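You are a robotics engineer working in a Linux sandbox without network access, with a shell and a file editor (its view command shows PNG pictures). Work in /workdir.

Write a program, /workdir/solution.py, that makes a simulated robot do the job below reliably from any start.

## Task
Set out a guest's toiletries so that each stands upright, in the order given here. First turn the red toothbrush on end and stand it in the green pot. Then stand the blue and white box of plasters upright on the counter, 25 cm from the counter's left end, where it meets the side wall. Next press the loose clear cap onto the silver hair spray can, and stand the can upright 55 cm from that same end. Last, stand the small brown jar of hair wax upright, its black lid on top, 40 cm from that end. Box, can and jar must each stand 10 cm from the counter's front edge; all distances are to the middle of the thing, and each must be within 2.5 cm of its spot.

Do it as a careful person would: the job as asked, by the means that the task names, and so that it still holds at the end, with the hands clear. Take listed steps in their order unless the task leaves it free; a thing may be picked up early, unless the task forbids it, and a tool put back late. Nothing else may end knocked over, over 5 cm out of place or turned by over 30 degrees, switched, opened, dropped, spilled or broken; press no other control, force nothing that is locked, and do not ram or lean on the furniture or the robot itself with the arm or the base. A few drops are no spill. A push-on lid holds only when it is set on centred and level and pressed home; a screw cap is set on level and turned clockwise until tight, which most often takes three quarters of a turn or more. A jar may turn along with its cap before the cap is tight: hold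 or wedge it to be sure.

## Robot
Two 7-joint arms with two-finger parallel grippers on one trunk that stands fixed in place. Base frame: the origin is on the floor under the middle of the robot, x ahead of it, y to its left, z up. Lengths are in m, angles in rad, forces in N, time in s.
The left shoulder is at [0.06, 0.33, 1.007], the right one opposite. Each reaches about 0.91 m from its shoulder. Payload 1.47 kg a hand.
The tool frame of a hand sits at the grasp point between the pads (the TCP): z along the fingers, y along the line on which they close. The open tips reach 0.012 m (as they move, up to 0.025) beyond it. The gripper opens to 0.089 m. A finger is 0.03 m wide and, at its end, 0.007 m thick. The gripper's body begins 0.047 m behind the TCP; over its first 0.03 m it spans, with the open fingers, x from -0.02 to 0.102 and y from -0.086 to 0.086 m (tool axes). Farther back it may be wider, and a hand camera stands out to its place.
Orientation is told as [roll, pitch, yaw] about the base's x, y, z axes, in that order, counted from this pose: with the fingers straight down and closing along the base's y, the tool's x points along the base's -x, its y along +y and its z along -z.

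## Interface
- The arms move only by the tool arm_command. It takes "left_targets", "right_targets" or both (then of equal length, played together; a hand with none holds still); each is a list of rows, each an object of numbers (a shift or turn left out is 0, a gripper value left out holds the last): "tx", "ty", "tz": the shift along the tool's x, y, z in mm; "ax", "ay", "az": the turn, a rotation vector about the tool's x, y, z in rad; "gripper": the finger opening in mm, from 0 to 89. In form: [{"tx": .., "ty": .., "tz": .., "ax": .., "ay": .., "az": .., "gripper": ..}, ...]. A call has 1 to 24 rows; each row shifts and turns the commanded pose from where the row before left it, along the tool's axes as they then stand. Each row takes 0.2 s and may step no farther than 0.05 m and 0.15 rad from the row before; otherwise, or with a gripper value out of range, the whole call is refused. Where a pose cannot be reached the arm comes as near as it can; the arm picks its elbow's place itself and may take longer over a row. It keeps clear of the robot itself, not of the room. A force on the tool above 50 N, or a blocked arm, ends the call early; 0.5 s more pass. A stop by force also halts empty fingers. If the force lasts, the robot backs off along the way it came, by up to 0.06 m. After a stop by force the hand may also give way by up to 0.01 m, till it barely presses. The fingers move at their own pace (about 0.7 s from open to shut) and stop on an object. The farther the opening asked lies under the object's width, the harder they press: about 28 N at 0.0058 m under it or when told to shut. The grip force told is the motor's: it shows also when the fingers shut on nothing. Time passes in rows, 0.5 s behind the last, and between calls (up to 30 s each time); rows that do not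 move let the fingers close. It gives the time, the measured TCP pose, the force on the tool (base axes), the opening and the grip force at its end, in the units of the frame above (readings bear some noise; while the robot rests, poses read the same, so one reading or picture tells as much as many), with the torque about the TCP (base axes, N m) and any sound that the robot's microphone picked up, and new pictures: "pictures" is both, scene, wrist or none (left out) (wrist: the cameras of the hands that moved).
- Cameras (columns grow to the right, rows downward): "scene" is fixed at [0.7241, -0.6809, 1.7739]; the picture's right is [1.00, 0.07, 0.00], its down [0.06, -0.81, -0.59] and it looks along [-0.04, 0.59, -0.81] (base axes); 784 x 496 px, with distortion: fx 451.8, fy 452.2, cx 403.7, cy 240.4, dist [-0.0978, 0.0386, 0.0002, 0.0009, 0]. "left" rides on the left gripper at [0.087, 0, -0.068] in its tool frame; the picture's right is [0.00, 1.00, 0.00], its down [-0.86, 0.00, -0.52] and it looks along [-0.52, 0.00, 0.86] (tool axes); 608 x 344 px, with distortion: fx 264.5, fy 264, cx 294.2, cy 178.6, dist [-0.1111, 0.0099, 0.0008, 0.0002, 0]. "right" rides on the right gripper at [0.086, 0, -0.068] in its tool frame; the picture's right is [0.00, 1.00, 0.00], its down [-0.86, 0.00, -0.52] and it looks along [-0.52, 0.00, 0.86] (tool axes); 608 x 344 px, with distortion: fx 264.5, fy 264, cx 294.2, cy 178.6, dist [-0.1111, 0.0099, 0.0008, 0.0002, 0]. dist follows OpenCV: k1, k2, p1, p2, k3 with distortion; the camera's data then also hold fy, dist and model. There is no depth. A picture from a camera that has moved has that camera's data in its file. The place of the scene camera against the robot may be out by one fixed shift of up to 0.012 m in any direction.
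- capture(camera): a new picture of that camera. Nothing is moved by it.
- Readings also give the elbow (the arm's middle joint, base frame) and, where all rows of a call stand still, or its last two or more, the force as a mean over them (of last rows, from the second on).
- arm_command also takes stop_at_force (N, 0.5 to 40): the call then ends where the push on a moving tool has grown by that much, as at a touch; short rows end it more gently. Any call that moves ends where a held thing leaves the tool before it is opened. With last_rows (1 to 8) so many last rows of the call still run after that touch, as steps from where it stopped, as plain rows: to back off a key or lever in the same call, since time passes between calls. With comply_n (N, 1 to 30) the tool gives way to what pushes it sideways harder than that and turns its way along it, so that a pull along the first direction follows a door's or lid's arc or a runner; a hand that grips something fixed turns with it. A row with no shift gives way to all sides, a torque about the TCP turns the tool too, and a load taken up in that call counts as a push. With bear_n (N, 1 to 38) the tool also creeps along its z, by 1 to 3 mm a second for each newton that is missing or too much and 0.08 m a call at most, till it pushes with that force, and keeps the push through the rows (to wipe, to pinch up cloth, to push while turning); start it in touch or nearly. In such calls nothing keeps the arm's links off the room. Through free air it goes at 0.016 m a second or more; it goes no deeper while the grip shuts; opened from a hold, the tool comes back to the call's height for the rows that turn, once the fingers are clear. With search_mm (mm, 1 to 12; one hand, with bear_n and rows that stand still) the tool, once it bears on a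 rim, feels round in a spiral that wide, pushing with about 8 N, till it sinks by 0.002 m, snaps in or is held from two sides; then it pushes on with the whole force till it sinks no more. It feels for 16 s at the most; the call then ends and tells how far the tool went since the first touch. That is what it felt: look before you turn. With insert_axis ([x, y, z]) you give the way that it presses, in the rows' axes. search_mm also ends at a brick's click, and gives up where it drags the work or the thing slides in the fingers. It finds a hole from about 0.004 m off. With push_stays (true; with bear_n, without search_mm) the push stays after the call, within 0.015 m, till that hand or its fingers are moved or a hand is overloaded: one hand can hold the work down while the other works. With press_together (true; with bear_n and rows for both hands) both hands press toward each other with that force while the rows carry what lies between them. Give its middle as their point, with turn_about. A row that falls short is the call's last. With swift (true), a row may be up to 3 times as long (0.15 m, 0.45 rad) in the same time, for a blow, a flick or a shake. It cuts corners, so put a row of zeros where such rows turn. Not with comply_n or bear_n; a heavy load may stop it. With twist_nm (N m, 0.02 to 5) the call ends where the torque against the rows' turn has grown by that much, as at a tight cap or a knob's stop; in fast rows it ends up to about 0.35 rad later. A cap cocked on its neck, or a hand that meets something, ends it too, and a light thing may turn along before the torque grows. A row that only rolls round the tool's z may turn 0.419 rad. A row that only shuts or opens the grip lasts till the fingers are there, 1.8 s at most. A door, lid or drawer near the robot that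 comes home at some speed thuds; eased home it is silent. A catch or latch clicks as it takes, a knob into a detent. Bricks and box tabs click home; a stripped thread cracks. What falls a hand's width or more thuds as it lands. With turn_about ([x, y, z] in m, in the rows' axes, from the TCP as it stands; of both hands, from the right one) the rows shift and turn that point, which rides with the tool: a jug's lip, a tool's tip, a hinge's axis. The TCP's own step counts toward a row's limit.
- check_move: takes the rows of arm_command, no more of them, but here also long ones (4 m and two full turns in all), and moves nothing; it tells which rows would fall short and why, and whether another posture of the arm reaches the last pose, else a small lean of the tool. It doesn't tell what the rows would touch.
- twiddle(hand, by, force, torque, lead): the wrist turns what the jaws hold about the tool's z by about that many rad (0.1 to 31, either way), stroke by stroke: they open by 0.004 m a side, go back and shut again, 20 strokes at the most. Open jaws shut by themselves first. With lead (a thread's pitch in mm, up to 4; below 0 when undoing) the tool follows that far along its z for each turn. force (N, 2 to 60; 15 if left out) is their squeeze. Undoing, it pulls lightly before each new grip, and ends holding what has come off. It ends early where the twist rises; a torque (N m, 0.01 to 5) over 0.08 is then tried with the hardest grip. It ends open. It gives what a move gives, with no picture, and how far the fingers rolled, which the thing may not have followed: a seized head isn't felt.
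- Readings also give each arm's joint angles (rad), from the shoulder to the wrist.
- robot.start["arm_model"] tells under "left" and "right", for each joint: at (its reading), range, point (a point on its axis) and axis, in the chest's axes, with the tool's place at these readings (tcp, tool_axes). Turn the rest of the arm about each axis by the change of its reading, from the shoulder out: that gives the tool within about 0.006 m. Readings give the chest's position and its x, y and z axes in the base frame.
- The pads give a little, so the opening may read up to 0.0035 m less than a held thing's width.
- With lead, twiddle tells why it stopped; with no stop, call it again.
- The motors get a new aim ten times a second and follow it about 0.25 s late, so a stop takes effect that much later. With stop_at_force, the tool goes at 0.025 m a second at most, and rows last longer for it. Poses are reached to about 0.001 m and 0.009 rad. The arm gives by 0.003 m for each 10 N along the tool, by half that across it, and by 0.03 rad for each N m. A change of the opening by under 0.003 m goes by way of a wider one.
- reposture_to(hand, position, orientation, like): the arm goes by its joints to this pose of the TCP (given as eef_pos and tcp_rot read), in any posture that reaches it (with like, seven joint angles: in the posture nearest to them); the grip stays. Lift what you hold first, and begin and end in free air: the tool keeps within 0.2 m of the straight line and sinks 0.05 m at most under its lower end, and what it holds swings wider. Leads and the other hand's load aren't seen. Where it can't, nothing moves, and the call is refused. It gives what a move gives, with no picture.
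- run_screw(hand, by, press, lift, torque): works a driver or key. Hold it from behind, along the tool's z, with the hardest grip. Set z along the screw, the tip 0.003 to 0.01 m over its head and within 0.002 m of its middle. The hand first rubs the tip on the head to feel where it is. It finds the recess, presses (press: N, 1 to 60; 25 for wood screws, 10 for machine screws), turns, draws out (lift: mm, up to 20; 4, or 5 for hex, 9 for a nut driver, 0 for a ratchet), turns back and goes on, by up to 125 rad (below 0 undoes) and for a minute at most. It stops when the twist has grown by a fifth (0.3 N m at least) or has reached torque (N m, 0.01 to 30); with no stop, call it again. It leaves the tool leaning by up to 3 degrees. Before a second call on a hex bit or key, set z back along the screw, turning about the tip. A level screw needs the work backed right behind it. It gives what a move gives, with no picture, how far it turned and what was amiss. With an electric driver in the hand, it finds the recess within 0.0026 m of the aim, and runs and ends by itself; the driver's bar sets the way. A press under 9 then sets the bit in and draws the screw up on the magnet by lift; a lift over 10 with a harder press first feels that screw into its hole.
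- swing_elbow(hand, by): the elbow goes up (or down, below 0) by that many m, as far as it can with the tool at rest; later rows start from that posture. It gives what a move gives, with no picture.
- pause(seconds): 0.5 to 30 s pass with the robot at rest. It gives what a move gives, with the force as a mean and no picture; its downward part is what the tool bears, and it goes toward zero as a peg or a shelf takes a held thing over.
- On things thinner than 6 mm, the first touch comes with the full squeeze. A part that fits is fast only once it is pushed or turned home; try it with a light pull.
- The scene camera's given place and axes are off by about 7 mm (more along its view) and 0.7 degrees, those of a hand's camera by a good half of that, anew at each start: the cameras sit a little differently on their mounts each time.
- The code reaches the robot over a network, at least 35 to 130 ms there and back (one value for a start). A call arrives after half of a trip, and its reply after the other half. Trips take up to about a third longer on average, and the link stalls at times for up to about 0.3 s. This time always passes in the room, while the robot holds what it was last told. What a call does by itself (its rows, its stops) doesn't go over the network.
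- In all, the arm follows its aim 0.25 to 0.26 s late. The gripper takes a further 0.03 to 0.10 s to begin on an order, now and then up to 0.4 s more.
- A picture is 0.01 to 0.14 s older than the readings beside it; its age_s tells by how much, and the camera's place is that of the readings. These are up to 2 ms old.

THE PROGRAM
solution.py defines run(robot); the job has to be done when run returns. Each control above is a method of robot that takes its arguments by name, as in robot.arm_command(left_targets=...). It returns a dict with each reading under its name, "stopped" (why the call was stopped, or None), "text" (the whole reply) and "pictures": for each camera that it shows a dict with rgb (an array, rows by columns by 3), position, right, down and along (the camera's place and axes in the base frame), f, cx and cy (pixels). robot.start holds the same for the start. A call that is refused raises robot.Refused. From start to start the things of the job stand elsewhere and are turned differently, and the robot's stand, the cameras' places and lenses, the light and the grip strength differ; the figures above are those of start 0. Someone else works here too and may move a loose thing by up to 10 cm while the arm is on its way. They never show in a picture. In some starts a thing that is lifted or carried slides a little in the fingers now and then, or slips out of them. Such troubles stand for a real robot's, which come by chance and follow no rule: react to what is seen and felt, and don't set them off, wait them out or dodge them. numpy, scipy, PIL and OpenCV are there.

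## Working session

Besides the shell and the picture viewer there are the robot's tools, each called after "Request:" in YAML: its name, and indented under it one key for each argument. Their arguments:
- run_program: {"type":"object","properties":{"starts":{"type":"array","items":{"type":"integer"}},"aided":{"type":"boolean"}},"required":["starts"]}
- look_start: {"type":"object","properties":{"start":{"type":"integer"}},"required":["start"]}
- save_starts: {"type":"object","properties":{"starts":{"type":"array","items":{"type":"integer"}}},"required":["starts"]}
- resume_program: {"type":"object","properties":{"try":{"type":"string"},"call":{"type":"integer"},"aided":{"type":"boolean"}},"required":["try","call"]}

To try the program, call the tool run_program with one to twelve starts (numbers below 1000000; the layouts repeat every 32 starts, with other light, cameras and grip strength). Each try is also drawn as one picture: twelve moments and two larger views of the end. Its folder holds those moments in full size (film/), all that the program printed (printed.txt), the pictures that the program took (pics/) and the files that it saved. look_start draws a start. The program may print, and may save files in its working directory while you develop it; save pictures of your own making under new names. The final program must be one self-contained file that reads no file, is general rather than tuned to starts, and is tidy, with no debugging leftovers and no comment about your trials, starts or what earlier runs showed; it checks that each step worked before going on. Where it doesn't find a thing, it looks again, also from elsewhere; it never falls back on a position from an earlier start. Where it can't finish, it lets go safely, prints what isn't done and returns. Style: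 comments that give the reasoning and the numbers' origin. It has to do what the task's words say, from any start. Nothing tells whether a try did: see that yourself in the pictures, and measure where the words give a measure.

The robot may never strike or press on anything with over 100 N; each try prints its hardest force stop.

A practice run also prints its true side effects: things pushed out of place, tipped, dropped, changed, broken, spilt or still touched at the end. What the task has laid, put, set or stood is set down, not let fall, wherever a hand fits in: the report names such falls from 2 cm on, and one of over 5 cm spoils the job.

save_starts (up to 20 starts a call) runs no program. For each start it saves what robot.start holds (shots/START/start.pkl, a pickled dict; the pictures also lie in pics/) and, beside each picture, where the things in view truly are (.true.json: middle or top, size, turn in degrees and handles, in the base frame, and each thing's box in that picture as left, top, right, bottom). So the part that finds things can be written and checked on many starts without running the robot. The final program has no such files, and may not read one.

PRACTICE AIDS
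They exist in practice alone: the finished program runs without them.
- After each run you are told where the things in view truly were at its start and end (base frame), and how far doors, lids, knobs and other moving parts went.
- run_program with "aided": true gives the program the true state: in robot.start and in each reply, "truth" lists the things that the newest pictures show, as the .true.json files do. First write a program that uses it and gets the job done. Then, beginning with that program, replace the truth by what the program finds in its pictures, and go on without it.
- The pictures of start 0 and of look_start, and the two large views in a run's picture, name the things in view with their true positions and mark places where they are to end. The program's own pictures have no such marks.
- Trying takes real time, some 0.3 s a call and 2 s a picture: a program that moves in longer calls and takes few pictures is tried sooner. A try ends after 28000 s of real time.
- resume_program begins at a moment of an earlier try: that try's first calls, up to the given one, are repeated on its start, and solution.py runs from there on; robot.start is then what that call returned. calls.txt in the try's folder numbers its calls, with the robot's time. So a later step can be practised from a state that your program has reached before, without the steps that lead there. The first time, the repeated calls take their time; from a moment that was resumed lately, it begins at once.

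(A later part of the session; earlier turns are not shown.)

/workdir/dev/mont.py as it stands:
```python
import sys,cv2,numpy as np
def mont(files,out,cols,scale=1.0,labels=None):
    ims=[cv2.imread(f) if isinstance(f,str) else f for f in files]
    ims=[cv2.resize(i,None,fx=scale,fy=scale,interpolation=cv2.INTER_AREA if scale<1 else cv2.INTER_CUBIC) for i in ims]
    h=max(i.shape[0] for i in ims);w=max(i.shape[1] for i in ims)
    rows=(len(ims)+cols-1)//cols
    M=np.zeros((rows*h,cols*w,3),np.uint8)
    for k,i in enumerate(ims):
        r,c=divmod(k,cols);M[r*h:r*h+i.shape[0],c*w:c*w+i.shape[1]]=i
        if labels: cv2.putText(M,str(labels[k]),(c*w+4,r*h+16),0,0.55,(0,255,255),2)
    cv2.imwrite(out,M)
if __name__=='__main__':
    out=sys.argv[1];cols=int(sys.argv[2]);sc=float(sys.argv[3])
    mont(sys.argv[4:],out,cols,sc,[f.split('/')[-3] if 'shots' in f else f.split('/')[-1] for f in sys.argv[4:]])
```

View /workdir/dev/m1.png

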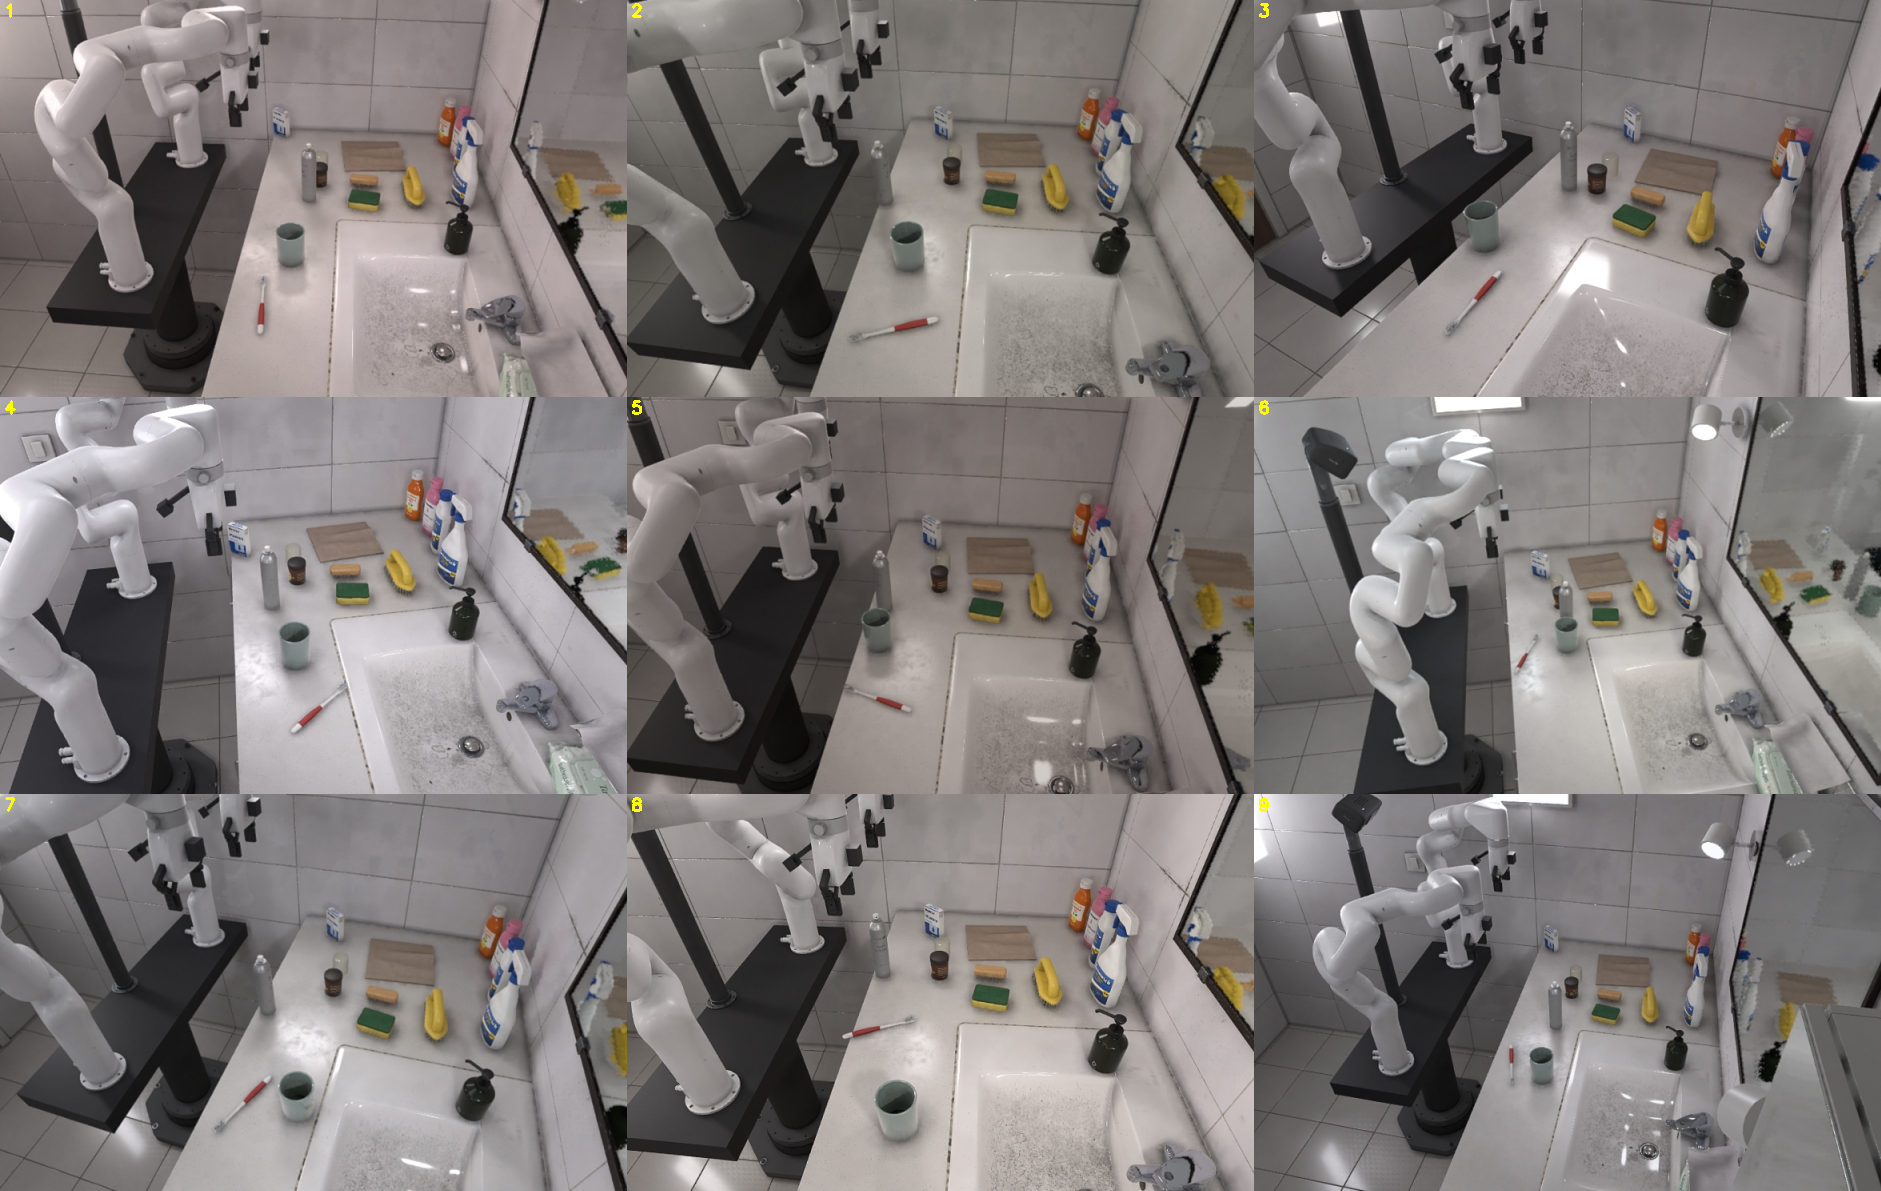

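View /workdir/dev/m2.png

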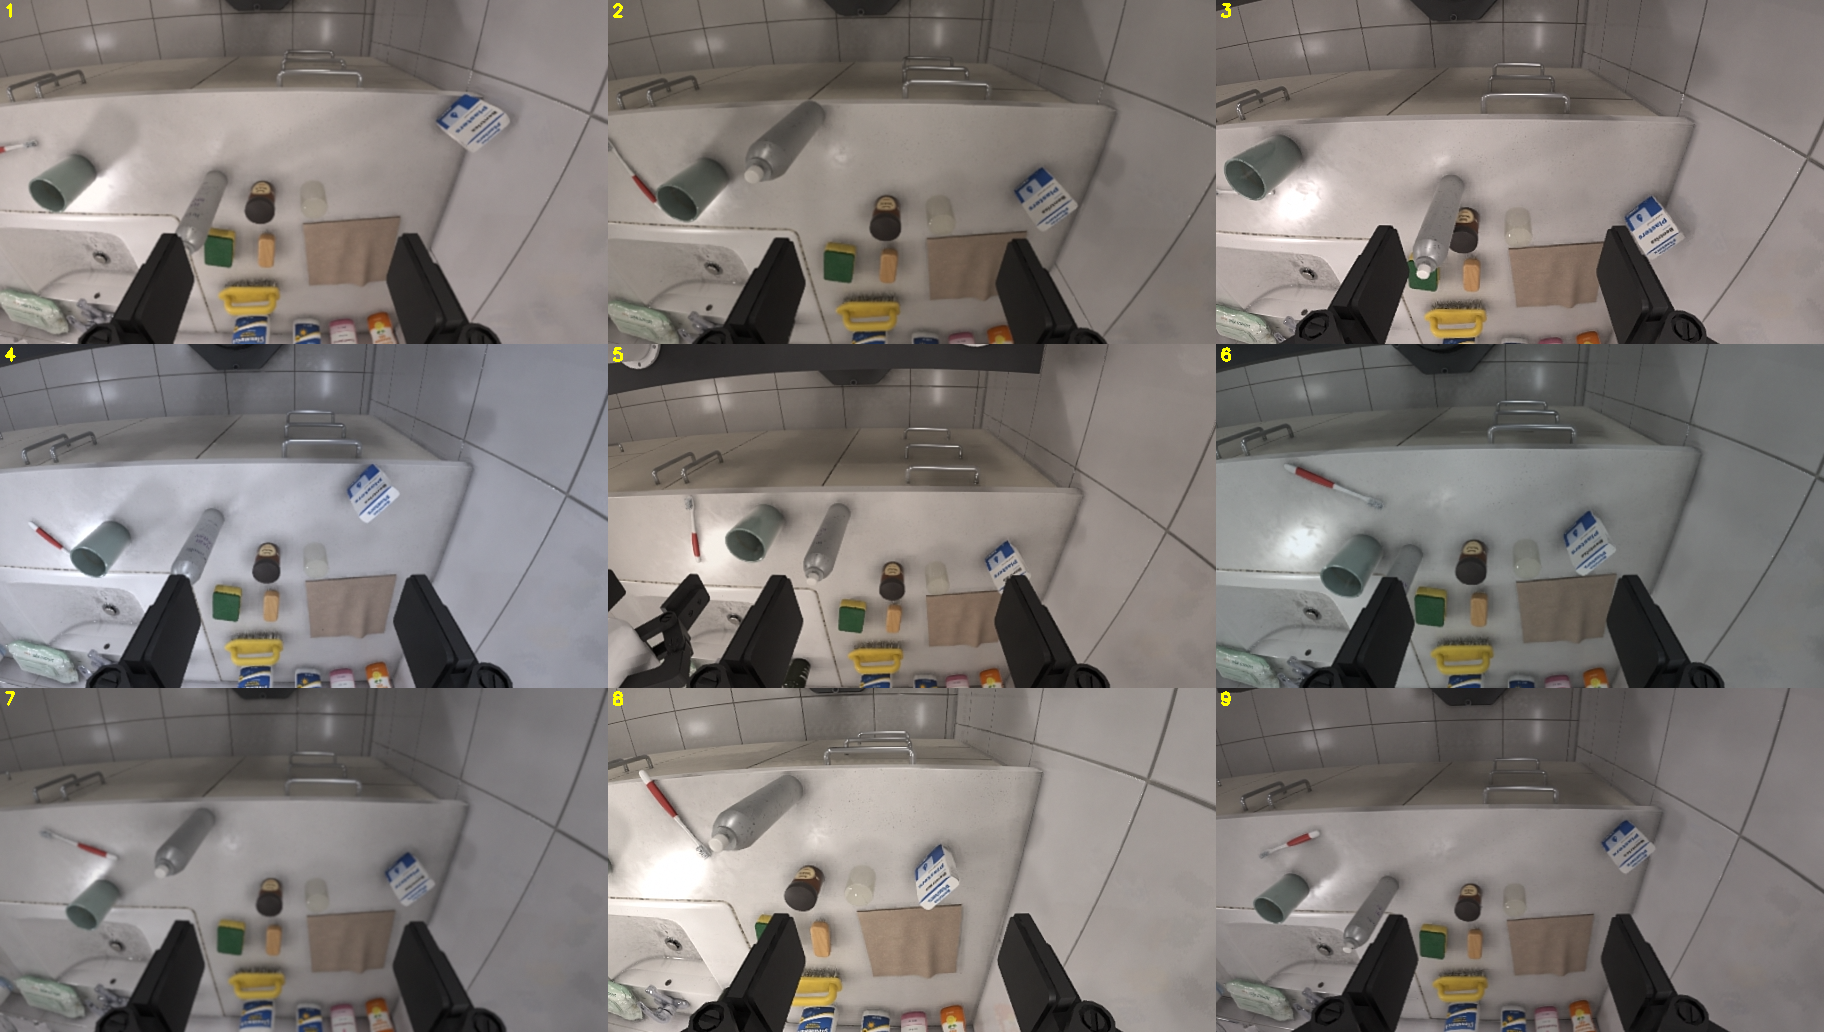

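View /workdir/dev/m3.png

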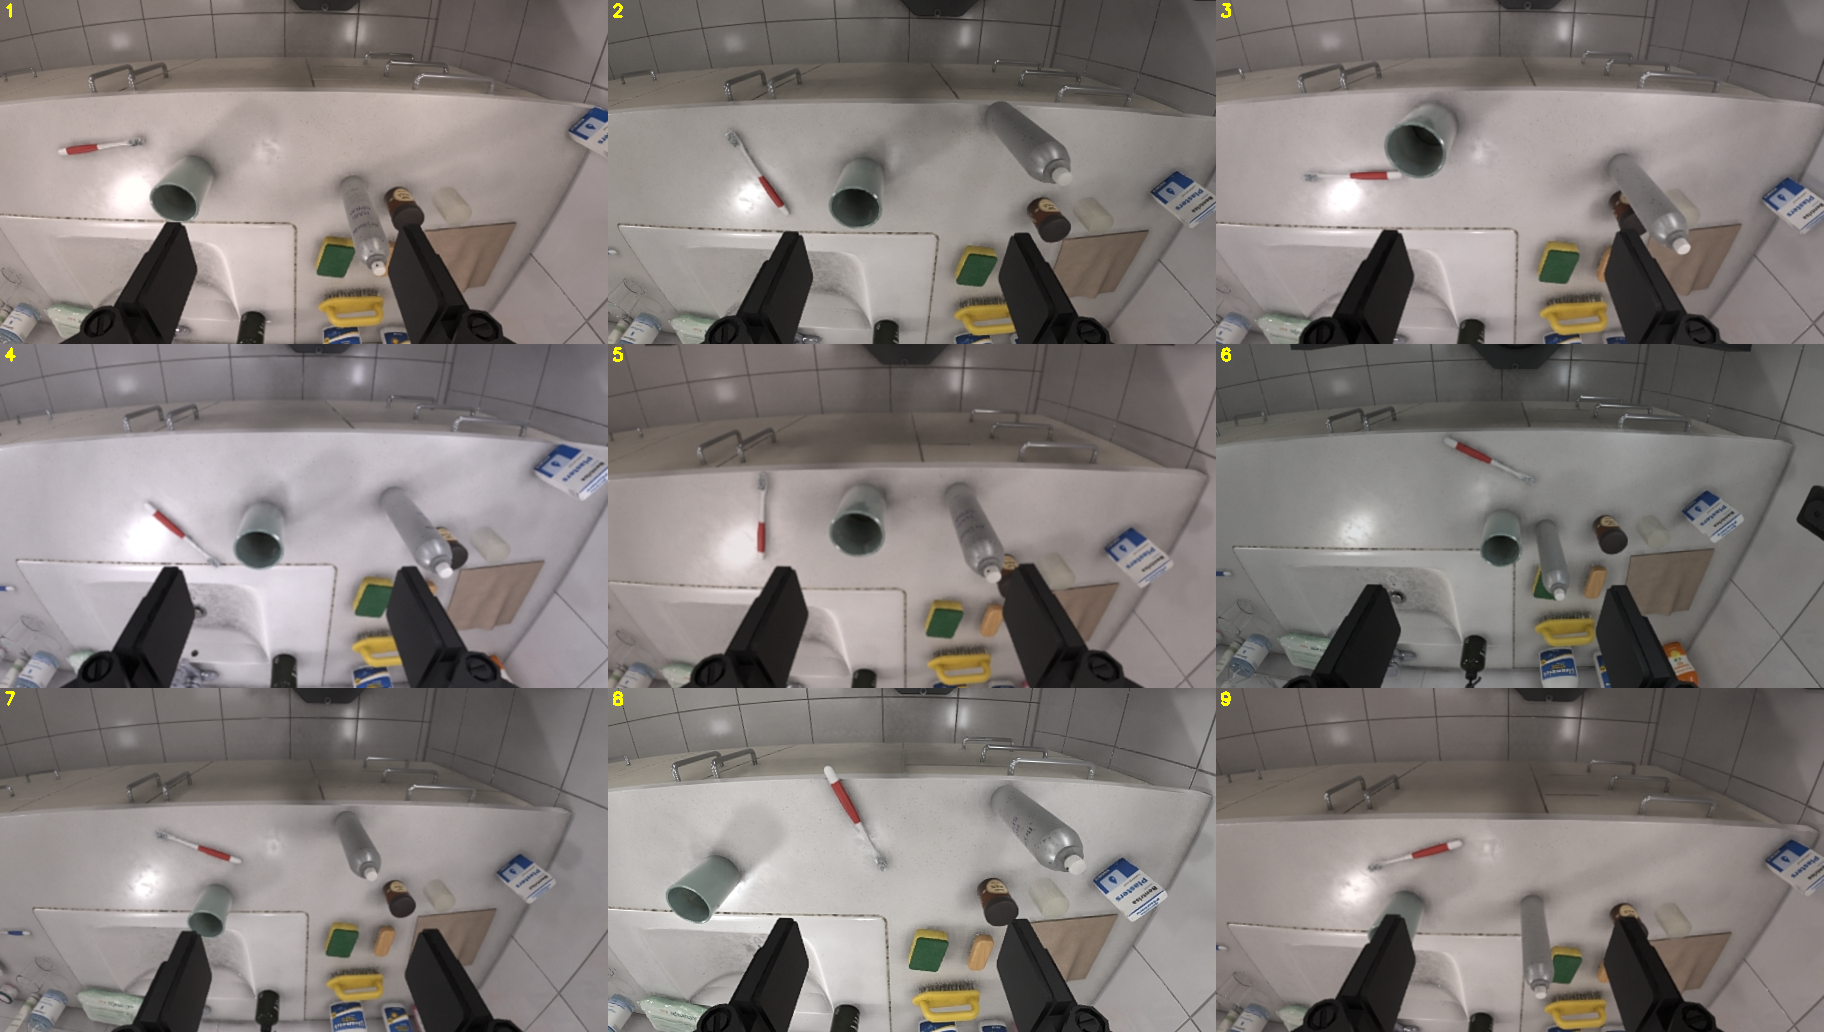

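```bash
cd /workdir; cat > dev/lib0.py <<'E'
import numpy as np, pickle, time, os, sys
from scipy.spatial.transform import Rotation as Rot
R0=np.diag([-1.,1,-1])
def rotm(rpy): return Rot.from_euler('xyz',rpy).as_matrix()@R0
def rpy(R): return Rot.from_matrix(R@R0).as_euler('xyz')
def Rz(a): return Rot.from_rotvec([0,0,a]).as_matrix()
def Ry(a): return Rot.from_rotvec([0,a,0]).as_matrix()
def Rx(a): return Rot.from_rotvec([a,0,0]).as_matrix()
def down(yaw,pitch=0): return Rz(yaw)@Ry(pitch)@R0
class B:
    def __init__(s,robot):
        s.r=robot; s.st=dict(robot.start); s.T={}; s.log=[]; s.take(robot.start)
    def take(s,rep):
        s.st.update(rep)
        for t in rep.get('truth',[]) or []:
            s.T[t['name']]=t
        if rep.get('pictures'): s.log.append(rep)
        return rep
    def pose(s,h): return np.array(s.st[h+'_eef_pos']),rotm(s.st[h+'_tcp_rot'])
    def rows(s,h,p,R=None,step=0.045,turn=0.14,g=None):
        p0,Ra=s.pose(h)
        if R is None:R=Ra
        rv=Rot.from_matrix(Ra.T@R).as_rotvec(); d=np.array(p)-p0
        n=max(1,int(np.ceil(max(np.linalg.norm(d)/step,np.linalg.norm(rv)/turn))))
        out=[]
        for i in range(n):
            t=(Ra@Rot.from_rotvec(rv*i/n).as_matrix()).T@d/n*1000
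            r=dict(tx=t[0],ty=t[1],tz=t[2],ax=rv[0]/n,ay=rv[1]/n,az=rv[2]/n)
            if g is not None:r['gripper']=g
            out.append({k:float(v) for k,v in r.items()})
        return out
    def go(s,h,p,R=None,step=0.045,turn=0.14,g=None,show=True,**kw):
        rows=s.rows(h,p,R,step,turn,g)
        for i in range(0,len(rows),24):
            t=time.time()
            rep=s.take(s.r.arm_command(**{h+'_targets':rows[i:i+24]},**kw))
            if rep['stopped']: break
        if show:
            q,Q=s.pose(h)
            print('go',h,np.round(p,3),'err mm',np.round((q-p)*1000,1),'ang',None if R is None else round(float(Rot.from_matrix(Q.T@R).magnitude()),4),'F',rep[h+'_force'],'gap',rep[h+'_finger_gap'],'q',rep[h+'_joint angles'],'el',rep[h+'_elbow'],'t',rep['t'],rep['stopped'],round(time.time()-t,2))
        return rep
    def grip(s,h,g):
        rep=s.take(s.r.arm_command(**{h+'_targets':[{'gripper':g}]}))
        print('grip',h,g,rep[h+'_finger_gap'],rep[h+'_finger_force'],rep[h+'_force'],rep['t'],rep['stopped'])
        return rep
    def cap(s,c):
        t=time.time()
        rep=s.take(s.r.capture(camera=c)); print('cap',c,round(time.time()-t,2),rep.get('t')); return rep
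    def c(s,n):
        t=s.T[n]; return np.array(t.get('centre',t.get('top')))
    def save(s):
        pickle.dump(s.log,open('log.pkl','wb'))
E
cat dev/lib0.py > solution.py; cat >> solution.py <<'E'
def run(robot):
    b=B(robot)
    print(os.getcwd(),os.path.exists('/workdir/dev'),[m for m in dir(robot)])
    print(type(robot.start['truth']))
    tb=b.c('toothbrush'); pot=b.c('toothbrush pot'); can=b.c('hair spray can'); cap=b.c('hair spray cap'); box=b.c('box of plasters'); jar=b.c('hair wax tin')
    rep=b.go('left',[cap[0]-.03,cap[1],1.10],down(0)); print(rep['text']); print(rep.keys())
    rep=b.cap('left'); print(rep['text']); print(rep.keys())
    b.go('left',[cap[0],cap[1],0.93],down(0)); b.cap('left')
    b.go('left',[cap[0],cap[1],0.86],down(0)); b.cap('left'); b.cap('scene')
    b.grip('left',40); b.cap('left')
    b.go('left',[cap[0],cap[1],1.10],down(0)); b.cap('left')
    b.go('left',[cap[0],cap[1],0.865],down(0)); b.go('left',[cap[0],cap[1],0.85],down(0),stop_at_force=3)
    b.grip('left',89)
    b.go('left',[cap[0],cap[1],1.10],down(0))
    b.go('left',[box[0]-0.05,box[1]-0.04,1.0],down(0)); b.cap('left')
    b.go('left',[0.45,0.2,1.15],down(0))
    b.go('right',[can[0]-0.05,can[1],1.12],down(0)); b.cap('right')
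    b.go('right',[can[0],can[1],1.06],down(0)); b.cap('right')
    b.go('right',[can[0]-0.12,can[1],1.10],down(0,-0.6)); b.cap('right')
    b.go('right',[pot[0],pot[1],1.05],down(0)); b.cap('right')
    b.go('right',[tb[0]-0.05,tb[1]-0.02,0.96],down(0)); b.cap('right')
    b.go('right',[0.48,-0.3,0.96],down(0)); b.grip('right',0); b.cap('right')
    rep=b.go('right',[0.48,-0.3,0.86],down(0))
    rep=b.go('right',[0.48,-0.3,0.82],down(0),stop_at_force=3); print(rep['text'])
    rep=b.go('right',[0.48,-0.3,0.86],down(0)); b.grip('right',40)
    rep=b.go('right',[0.48,-0.3,0.82],down(0),stop_at_force=3)
    rep=b.go('right',[0.48,-0.3,0.86],down(0)); b.grip('right',65)
    rep=b.go('right',[0.48,-0.3,0.82],down(0),stop_at_force=3)
    rep=b.go('right',[0.48,-0.3,0.86],down(0)); b.grip('right',89)
    rep=b.go('right',[0.48,-0.3,0.82],down(0),stop_at_force=3)
    b.go('right',[0.45,-0.3,1.15],down(0))
    b.go('right',[0.45,-0.1,1.15],Rx(1.2)@down(np.pi/2)); b.cap('right'); b.cap('scene')
    b.save()
E
```

```text
(no output)
```

Request:
run_program:
  starts: [0]
  aided: true

```text
start 0: the program ran to its end; ended at 53 s after 46 calls; force stops 0; side effects: none; picture: runs/003_start0/film.png
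truly, at the start (base frame, m): toothbrush middle [0.555, -0.188, 0.824], turned -165.0 degrees; toothbrush pot top [0.521, -0.435, 0.822], turned 84.0 degrees; box of plasters middle [0.568, 0.338, 0.868], turned -40.0 degrees; short counter top [0.815, 0.17, 0.816], turned -90.0 degrees; hair spray can middle [0.645, -0.111, 0.91], turned -167.0 degrees; hair wax tin middle [0.63, 0.08, 0.85], turned -90.0 degrees; spray button middle [0.645, -0.111, 1.013], slid to -0.0 (shut 0.0, open 0.003); wax tin lid middle [0.63, 0.08, 0.88], turned -90.0 degrees; hair spray cap middle [0.63, 0.18, 0.846], turned -90.0 degrees
truly, at the end (base frame, m): toothbrush middle [0.555, -0.188, 0.824], turned -165.0 degrees; toothbrush pot top [0.521, -0.435, 0.822], turned 84.0 degrees; box of plasters middle [0.568, 0.338, 0.868], turned -40.0 degrees; short counter top [0.815, 0.17, 0.816], turned -90.0 degrees; hair spray can middle [0.645, -0.111, 0.91], turned -167.0 degrees; hair wax tin middle [0.63, 0.08, 0.85], turned -90.0 degrees; spray button middle [0.645, -0.111, 1.013], slid to -0.0 (shut 0.0, open 0.003); wax tin lid middle [0.63, 0.08, 0.88], turned -90.0 degrees; hair spray cap middle [0.631, 0.181, 0.846], turned -90.0 degrees; toothbrush pot middle [0.521, -0.435, 0.866], turned 84.0 degrees
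truly, parts that move: spray button slides from 0 (shut) to 3 (open) mm: -0 at the start, -0 to -0 on the way, -0 at the end; top towel drawer slides from 0 (shut) to 400 (open) mm: 0 at the start, 0 to 0 on the way, 0 at the end; second towel drawer slides from 0 (shut) to 400 (open) mm: 0 at the start, 0 to 0 on the way, 0 at the end; soap pump slides from 0 (shut) to 15 (open) mm: -0 at the start, -0 to -0 on the way, -0 at the end; left cupboard door turns from 0 (shut) to 95 (open) degrees: 0 at the start, 0 to 0 on the way, 0 at the end
.934, -0.698]
chest position: [0.0, -0.0, 1.007]
chest axes: [[1.0, 0.0, 0.0], [0.0, 1.0, 0.0], [0.0, 0.0, 1.0]]
stopped in row 1 (right hand): the force on the tool changed by as much as was asked; the commanded pose now lies on the row's line, as far along as the tool got
go right [ 0.48 -0.3   0.86] err mm [-0.7 -0.1  1. ] ang 0.0036 F [0.3, 0.4, -0.4] gap 0.0001 q [1.672, -0.525, -1.543, 2.339, -0.672, 0.941, -2.573] el [0.1279, -0.4702, 1.2595] t 35.7 None 0.63
grip right 40 0.0402 0.1 [-0.5, 0.8, 0.6] 36.9 None
go right [ 0.48 -0.3   0.82] err mm [-1.2 -0.1 20.2] ang 0.0041 F [0.0, -0.2, 2.0] gap 0.0402 q [1.742, -0.527, -1.635, 2.354, -0.707, 0.887, -2.553] el [0.1359, -0.4677, 1.2565] t 38.7 stopped in row 1 (right hand): the force on the tool changed by as much as was asked; the commanded pose now lies on the row's line, as far along as the tool got 1.11
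go right [ 0.48 -0.3   0.86] err mm [-0.7  0.3 -2.6] ang 0.0035 F [-0.3, 0.5, 0.3] gap 0.0402 q [1.686, -0.527, -1.559, 2.34, -0.677, 0.932, -2.567] el [0.1286, -0.4715, 1.2595] t 39.6 None 0.53
grip right 65 0.0648 0.1 [0.7, 0.1, 0.2] 40.6 None
go right [ 0.48 -0.3   0.82] err mm [-0.2  0.6 15.9] ang 0.0036 F [-0.1, 0.2, 0.5] gap 0.0648 q [1.763, -0.532, -1.66, 2.354, -0.717, 0.878, -2.546] el [0.1403, -0.4675, 1.2567] t 42.4 stopped in row 1 (right hand): the force on the tool changed by as much as was asked; the commanded pose now lies on the row's line, as far along as the tool got 1.05
go right [ 0.48 -0.3   0.86] err mm [-1.5 -1.   0.2] ang 0.0083 F [-0.4, 0.0, 0.7] gap 0.0648 q [1.662, -0.527, -1.538, 2.346, -0.675, 0.934, -2.562] el [0.1254, -0.471, 1.259] t 43.3 None 0.93
grip right 89 0.0886 0.1 [0.1, 0.8, -0.6] 44.5 None
go right [ 0.48 -0.3   0.82] err mm [ 0.  -1.   8.2] ang 0.002 F [-1.5, 0.0, 1.4] gap 0.0886 q [1.787, -0.536, -1.695, 2.36, -0.735, 0.857, -2.534] el [0.1429, -0.4682, 1.2552] t 46.8 stopped in row 1 (right hand): the force on the tool changed by as much as was asked; the commanded pose now lies on the row's line, as far along as the tool got 1.24
go right [ 0.45 -0.3   1.15] err mm [ 2.1 -2.1 -1.7] ang 0.004 F [0.5, -0.5, 0.2] gap 0.0886 q [1.389, -0.55, -0.915, 1.763, -0.433, 1.719, -2.658] el [0.0771, -0.4608, 1.2734] t 49.1 None 1.27
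go right [ 0.45 -0.1   1.15] err mm [ -0.9 -33.9   1.6] ang 0.3352 F [0.0, 0.6, -0.4] gap 0.0886 q [2.314, -2.016, -0.623, 2.208, -1.262, 1.562, -3.06] el [0.2711, -0.517, 0.918] t 52.8 None 2.3
cap right 0.95 None
cap scene 1.53 None
```

```bash
cd /workdir; ls runs/003_start0 runs/003_start0/*/; cat runs/003_start0/printed.txt | cut -c1-420; head -20 runs/003_start0/calls.txt | cut -c1-200
```

```text
runs/003_start0:
calls.txt
film
film.png
log.pkl
pics
printed.txt
solution.py

runs/003_start0/film/:
00_0s.png
01_5s.png
02_6s.png
03_12s.png
04_18s.png
05_25s.png
06_30s.png
07_36s.png
08_42s.png
09_49s.png
10_53s.png
11_53s.png

runs/003_start0/pics/:
000_left.json
000_left.png
000_right.json
000_right.png
000_scene.json
000_scene.png
002_left.json
002_left.png
004_left.json
004_left.png
007_left.json
007_left.png
008_scene.json
008_scene.png
010_left.json
010_left.png
012_left.json
012_left.png
020_left.json
020_left.png
023_right.json
023_right.png
025_right.json
025_right.png
028_right.json
028_right.png
030_right.json
030_right.png
032_right.json
032_right.png
036_right.json
036_right.png
053_right.json
053_right.png
054_scene.json
054_scene.png
/workdir/runs/003_start0 True ['Refused', '__class__', '__delattr__', '__dict__', '__dir__', '__doc__', '__eq__', '__firstlineno__', '__format__', '__ge__', '__getattr__', '__getattribute__', '__getstate__', '__gt__', '__hash__', '__init__', '__init_subclass__', '__le__', '__lt__', '__module__', '__ne__', '__new__', '__reduce__', '__reduce_ex__', '__repr__', '__setattr__', '__sizeof__', '__static_attributes__', '__st
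<class 'list'>
go left [0.6  0.18 1.1 ] err mm [ 3.6 -0.1  3.4] ang 0.0 F [-0.2, 0.0, 0.9] gap 0.0887 q [0.309, 0.339, -0.052, 1.213, 0.017, 1.59, -2.883] el [0.2016, 0.2885, 1.2691] t 2.6 None 1.64
t: 2.6
left_eef_pos: [0.6036, 0.1799, 1.1034]
left_tcp_rot: [0.0, 0.0, 0.0]
left_force: [-0.2, 0.0, 0.9]
left_wrist_torque: [0.01, -0.01, -0.04]
left_finger_gap: 0.0887
left_finger_force: 0.0
left_joint angles: [0.309, 0.339, -0.052, 1.213, 0.017, 1.59, -2.883]
left_elbow: [0.2016, 0.2885, 1.2691]
right_eef_pos: [0.3409, -0.1921, 1.2274]
right_tcp_rot: [0.0, 0.0, 0.0]
right_force: [-0.1, 0.5, 0.1]
right_wrist_torque: [-0.02, -0.02, -0.02]
right_finger_gap: 0.0886
right_finger_force: 0.0
right_joint angles: [1.229, -0.483, -0.471, 1.658, -0.225, 1.913, -2.414]
right_elbow: [0.0499, -0.4266, 1.2884]
left joints allow a turn about the tool's z of: [0.175, -6.109]
chest position: [0.0, -0.0, 1.007]
chest axes: [[1.0, 0.0, 0.0], [0.0, 1.0, 0.0], [0.0, 0.0, 1.0]]
dict_keys(['stopped', 'text', 't', 'left_eef_pos', 'left_tcp_rot', 'left_force', 'left_wrist_torque', 'left_finger_gap', 'left_finger_force', 'left_joint angles', 'left_elbow', 'right_eef_pos', 'right_tcp_rot', 'right_force', 'right_wrist_torque', 'right_finger_gap', 'right_finger_force', 'right_joint angles', 'right_elbow', "left joints allow a turn about the tool's z of", 'chest position', 'chest axes', 'truth', 'p
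cap left 1.05 None
taken
dict_keys(['stopped', 'text', 'taken', 'truth', 'pictures'])
go left [0.63 0.18 0.93] err mm [-2.8 -0.8 -3.6] ang 0.0 F [-0.2, -0.2, 0.1] gap 0.0887 q [0.281, 0.426, -0.026, 1.595, 0.012, 1.122, -2.89] el [0.2238, 0.2846, 1.2508] t 4.9 None 1.43
cap left 1.02 None
go left [0.63 0.18 0.86] err mm [0.4 1.6 1.7] ang 0.002 F [0.1, -0.5, -0.2] gap 0.0887 q [0.302, 0.504, -0.058, 1.669, 0.033, 0.97, -2.908] el [0.2395, 0.2765, 1.2386] t 6.2 None 1.66
cap left 1.45 None
cap scene 2.24 None
grip left 40 0.0517 28.2 [0.0, 0.1, -0.1] 7.7 None
cap left 0.81 None
go left [0.63 0.18 1.1 ] err mm [ 0.3 -2.5 -4.3] ang 0.0028 F [-0.1, 0.0, -1.2] gap 0.0517 q [0.274, 0.459, -0.019, 1.056, 0.007, 1.628, -2.885] el [0.2313, 0.284, 1.2447] t 9.6 None 1.63
cap left 0.98 None
go left [0.63  0.18  0.865] err mm [2.4 2.7 2.5] ang 0.0 F [-0.2, -0.6, -0.2] gap 0.0517 q [0.283, 0.501, -0.037, 1.655, 0.021, 0.986, -2.902] el [0.2401, 0.2805, 1.2401] t 11.7 None 1.81
go left [0.63 0.18 0.85] err mm [ 1.   1.2 11.7] ang 0.0 F [-0.8, -0.3, 0.0] gap 0.0517 q [0.283, 0.504, -0.033, 1.667, 0.019, 0.97, -2.899] el [0.2445, 0.2801, 1.2407] t 13.1 stopped in row 1 (left hand): the force on the tool changed by as much as was asked; the commanded pose now lies on the row's line, as far along as the tool got 1.53
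grip left 89 0.0882 0.0 [-1.0, 0.3, -0.5] 14.3 None
go left [0.63 0.18 1.1 ] err mm [-6.7 -1.2 -1.7] ang 0.0 F [-0.3, 0.1, -0.6] gap 0.0882 q [0.258, 0.422, 0.005, 1.103, -0.002, 1.614, -2.878] el [0.2228, 0.287, 1.2527] t 16.1 None 1.0
go left [0.518 0.298 1.   ] err mm [ 3.1  0.6 -2.8] ang 0.0028 F [0.3, -1.3, 0.3] gap 0.0882 q [0.471, -0.047, -0.396, 2.004, -0.017, 1.182, -3.061] el [0.0989, 0.3326, 1.3043] t 17.9 None 1.05
cap left 1.11 None
go left [0.45 0.2  1.15] err mm [ 1.3  2.2 -0.4] ang 0.0028 F [0.7, 0.9, 0.2] gap 0.0882 q [0.567, -0.195, -0.215, 1.717, -0.044, 1.613, -2.787] el [0.0622, 0.3445, 1.3028] t 19.7 None 0.87
go right [ 0.595 -0.111  1.12 ] err mm [-1.8 -2.3  2.3] ang 0.0 F [-0.2, 0.1, 0.6] gap 0.0886 q [0.845, 0.511, -0.763, 1.021, 0.349, 1.726, -2.936] el [0.2053, -0.22, 1.2415] t 21.7 None 1.11
cap right 0.93 None
go right [ 0.645 -0.111  1.06 ] err mm [ 0.6 -1.4 -1.6] ang 0.002 F [-1.0, -0.3, 0.6] gap 0.0886 q [0.738, 0.696, -0.754, 0.93, 0.456, 1.655, -2.986] el [0.2454, -0.2104, 1.2073] t 22.8 None 0.67
cap right 0.76 None
go right [ 0.525 -0.111  1.1  ] err mm [ 0.7  3.  -1.5] ang 0.0036 F [-0.5, 0.2, 0.2] gap 0.0886 q [1.368, -0.34, -0.716, 2.108, -0.74, 0.897, -2.157] el [0.0823, -0.3962, 1.297] t 24.6 None 1.05
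cap right 1.37 None
go right [ 0.521 -0.435  1.05 ] err mm [ 0.  -1.9  0.5] ang 0.0094 F [0.0, -0.4, 0.5] gap 0.0886 q [1.496, -0.597, -1.358, 1.794, -0.585, 1.501, -2.909] el [0.0984, -0.4895, 1.257] t 27.0 None 1.31
cap right 0.97 None
go right [ 0.505 -0.208  0.96 ] err mm [-3.8  2.5 -1.1] ang 0.0079 F [0.3, -1.0, 1.0] gap 0.0886 q [1.871, -0.407, -1.449, 2.072, -0.447, 1.166, -2.522] el [0.1401, -0.4217, 1.2797] t 29.0 None 1.17
cap right 1.02 None
go right [ 0.48 -0.3   0.96] err mm [ 0.9 -1.   3.2] ang 0.0116 F [-0.3, 0.3, -0.8] gap 0.0886 q [1.491, -0.59, -1.227, 2.185, -0.583, 1.232, -2.613] el [0.0972, -0.4826, 1.2585] t 30.3 None 0.72
grip right 0 0.0001 22.8 [-0.2, -0.4, 0.7] 31.7 None
cap right 0.95 None
go right [ 0.48 -0.3   0.86] err mm [1.1 1.1 0.2] ang 0.0054 F [0.3, 0.4, 0.0] gap 0.0001 q [1.684, -0.525, -1.555, 2.335, -0.668, 0.934, -2.567] el [0.1277, -0.4674, 1.2613] t 33.1 None 0.88
go right [ 0.48 -0.3   0.82] err mm [ 1.2  1.  20.3] ang 0.0045 F [-0.3, 0.1, 0.7] gap 0.0001 q [1.754, -0.525, -1.644, 2.349, -0.705, 0.883, -2.546] el [0.1393, -0.468, 1.2597] t 34.9 stopped in row 1 (right hand): the force on the tool changed by as much as was asked; the commanded pose now lies on the row's line, as far along as the tool got 1.22
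t: 34.9
left_eef_pos: [0.4511, 0.2021, 1.1501]
left_tcp_rot: [0.0, 0.0, 0.0]
left_force: [-0.5, 1.1, -0.1]
left_wrist_torque: [-0.01, 0.02, 0.01]
left_finger_gap: 0.0882
left_finger_force: 0.2
left_joint angles: [0.567, -0.194, -0.215, 1.716, -0.042, 1.616, -2.789]
left_elbow: [0.0622, 0.3445, 1.3028]
right_eef_pos: [0.4812, -0.299, 0.8403]
right_tcp_rot: [0.0, -0.002, -0.004]
right_force: [-0.3, 0.1, 0.7]
right_wrist_torque: [0.0, 0.03, -0.01]
right_finger_gap: 0.0001
right_finger_force: 22.7
right_joint angles: [1.754, -0.525, -1.644, 2.349, -0.705, 0.883, -2.546]
right_elbow: [0.1393, -0.468, 1.2597]
right joints allow a turn about the tool's z of: [5.934, -0.698]
chest position: [0.0, -0.0, 1.007]
chest axes: [[1.0, 0.0, 0.0], [0.0, 1.0, 0.0], [0.0, 0.0, 1.0]]
stopped in row 1 (right hand): the force on the tool changed by as much as was asked; the commanded pose now lies on the row's line, as far along as the tool got
go right [ 0.48 -0.3   0.86] err mm [-0.7 -0.1  1. ] ang 0.0036 F [0.3, 0.4, -0.4] gap 0.0001 q [1.672, -0.525, -1.543, 2.339, -0.672, 0.941, -2.573] el [0.1279, -0.4702, 1.2595] t 35.7 None 0.63
grip right 40 0.0402 0.1 [-0.5, 0.8, 0.6] 36.9 None
go right [ 0.48 -0.3   0.82] err mm [-1.2 -0.1 20.2] ang 0.0041 F [0.0, -0.2, 2.0] gap 0.0402 q [1.742, -0.527, -1.635, 2.354, -0.707, 0.887, -2.553] el [0.1359, -0.4677, 1.2565] t 38.7 stopped in row 1 (right hand): the force on the tool changed by as much as was asked; the commanded pose now lies on the row's line, as far along as the tool got 1.11
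go right [ 0.48 -0.3   0.86] err mm [-0.7  0.3 -2.6] ang 0.0035 F [-0.3, 0.5, 0.3] gap 0.0402 q [1.686, -0.527, -1.559, 2.34, -0.677, 0.932, -2.567] el [0.1286, -0.4715, 1.2595] t 39.6 None 0.53
grip right 65 0.0648 0.1 [0.7, 0.1, 0.2] 40.6 None
go right [ 0.48 -0.3   0.82] err mm [-0.2  0.6 15.9] ang 0.0036 F [-0.1, 0.2, 0.5] gap 0.0648 q [1.763, -0.532, -1.66, 2.354, -0.717, 0.878, -2.546] el [0.1403, -0.4675, 1.2567] t 42.4 stopped in row 1 (right hand): the force on the tool changed by as much as was asked; the commanded pose now lies on the row's line, as far along as the tool got 1.05
go right [ 0.48 -0.3   0.86] err mm [-1.5 -1.   0.2] ang 0.0083 F [-0.4, 0.0, 0.7] gap 0.0648 q [1.662, -0.527, -1.538, 2.346, -0.675, 0.934, -2.562] el [0.1254, -0.471, 1.259] t 43.3 None 0.93
grip right 89 0.0886 0.1 [0.1, 0.8, -0.6] 44.5 None
go right [ 0.48 -0.3   0.82] err mm [ 0.  -1.   8.2] ang 0.002 F [-1.5, 0.0, 1.4] gap 0.0886 q [1.787, -0.536, -1.695, 2.36, -0.735, 0.857, -2.534] el [0.1429, -0.4682, 1.2552] t 46.8 stopped in row 1 (right hand): the force on the tool changed by as much as was asked; the commanded pose now lies on the row's line, as far along as the tool got 1.24
go right [ 0.45 -0.3   1.15] err mm [ 2.1 -2.1 -1.7] ang 0.004 F [0.5, -0.5, 0.2] gap 0.0886 q [1.389, -0.55, -0.915, 1.763, -0.433, 1.719, -2.658] el [0.0771, -0.4608, 1.2734] t 49.1 None 1.27
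go right [ 0.45 -0.1   1.15] err mm [ -0.9 -33.9   1.6] ang 0.3352 F [0.0, 0.6, -0.4] gap 0.0886 q [2.314, -2.016, -0.623, 2.208, -1.262, 1.562, -3.06] el [0.2711, -0.517, 0.918] t 52.8 None 2.3
cap right 0.95 None
cap scene 1.53 None
1 2.6 s arm_command
2 2.7 s capture
3 4.9 s arm_command
4 5.0 s capture
5 6.2 s arm_command
6 6.3 s capture
7 6.4 s capture
8 7.7 s arm_command
9 7.8 s capture
10 9.6 s arm_command
11 9.8 s capture
12 11.7 s arm_command
13 13.1 s arm_command
14 14.3 s arm_command
15 16.1 s arm_command
16 17.9 s arm_command
17 18.0 s capture
18 19.7 s arm_command
19 21.7 s arm_command
20 21.8 s capture
```

View /workdir/runs/003_start0/film.png

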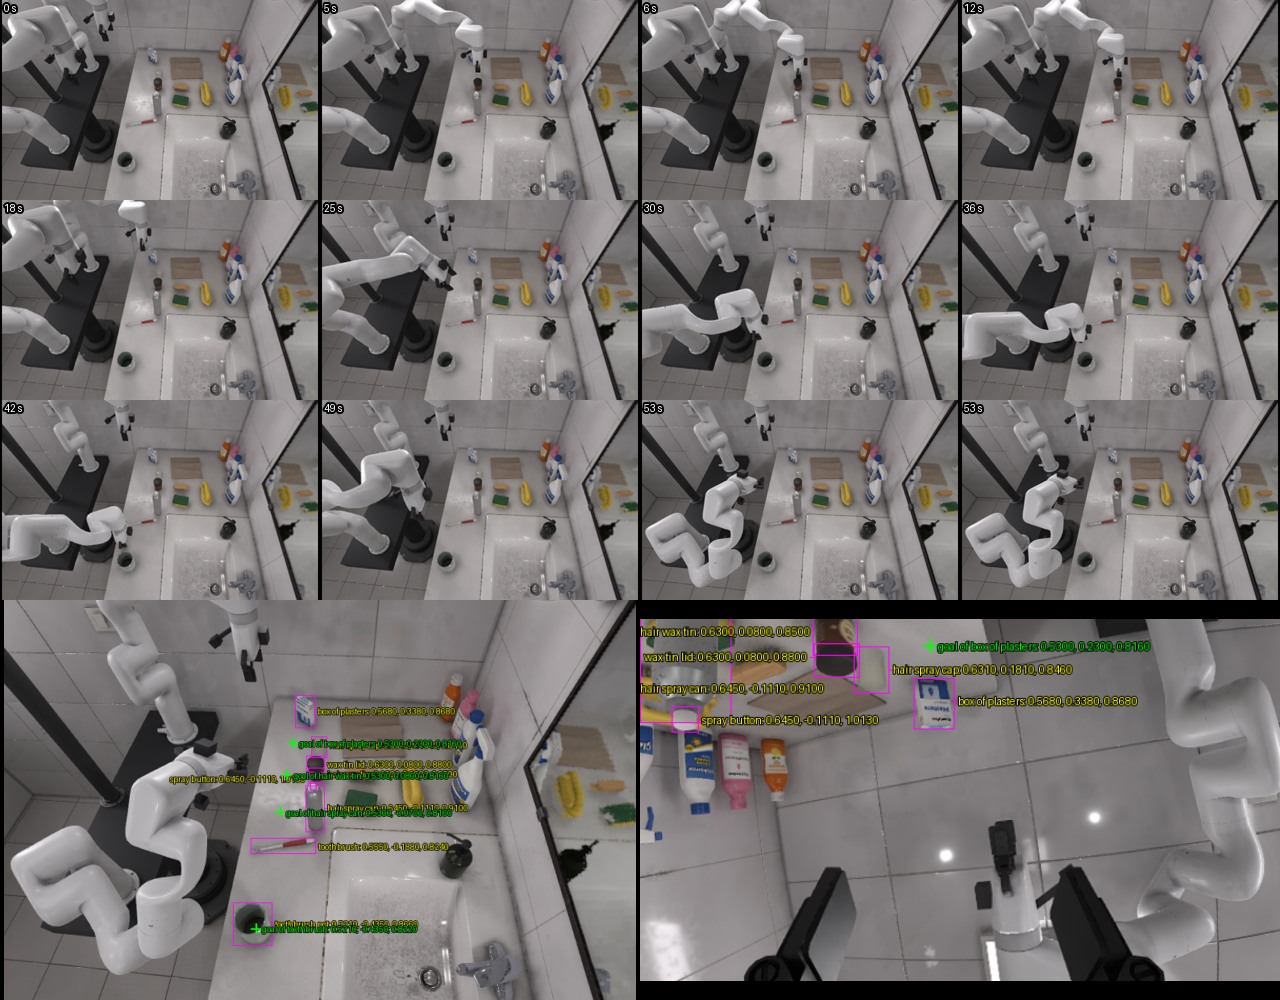

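```bash
cd /workdir; python3 dev/mont.py dev/m1.png 3 1 $(ls runs/003_start0/pics/*_left.png runs/003_start0/pics/*_right.png | grep -v 000_)
```

```text
(no output)
```

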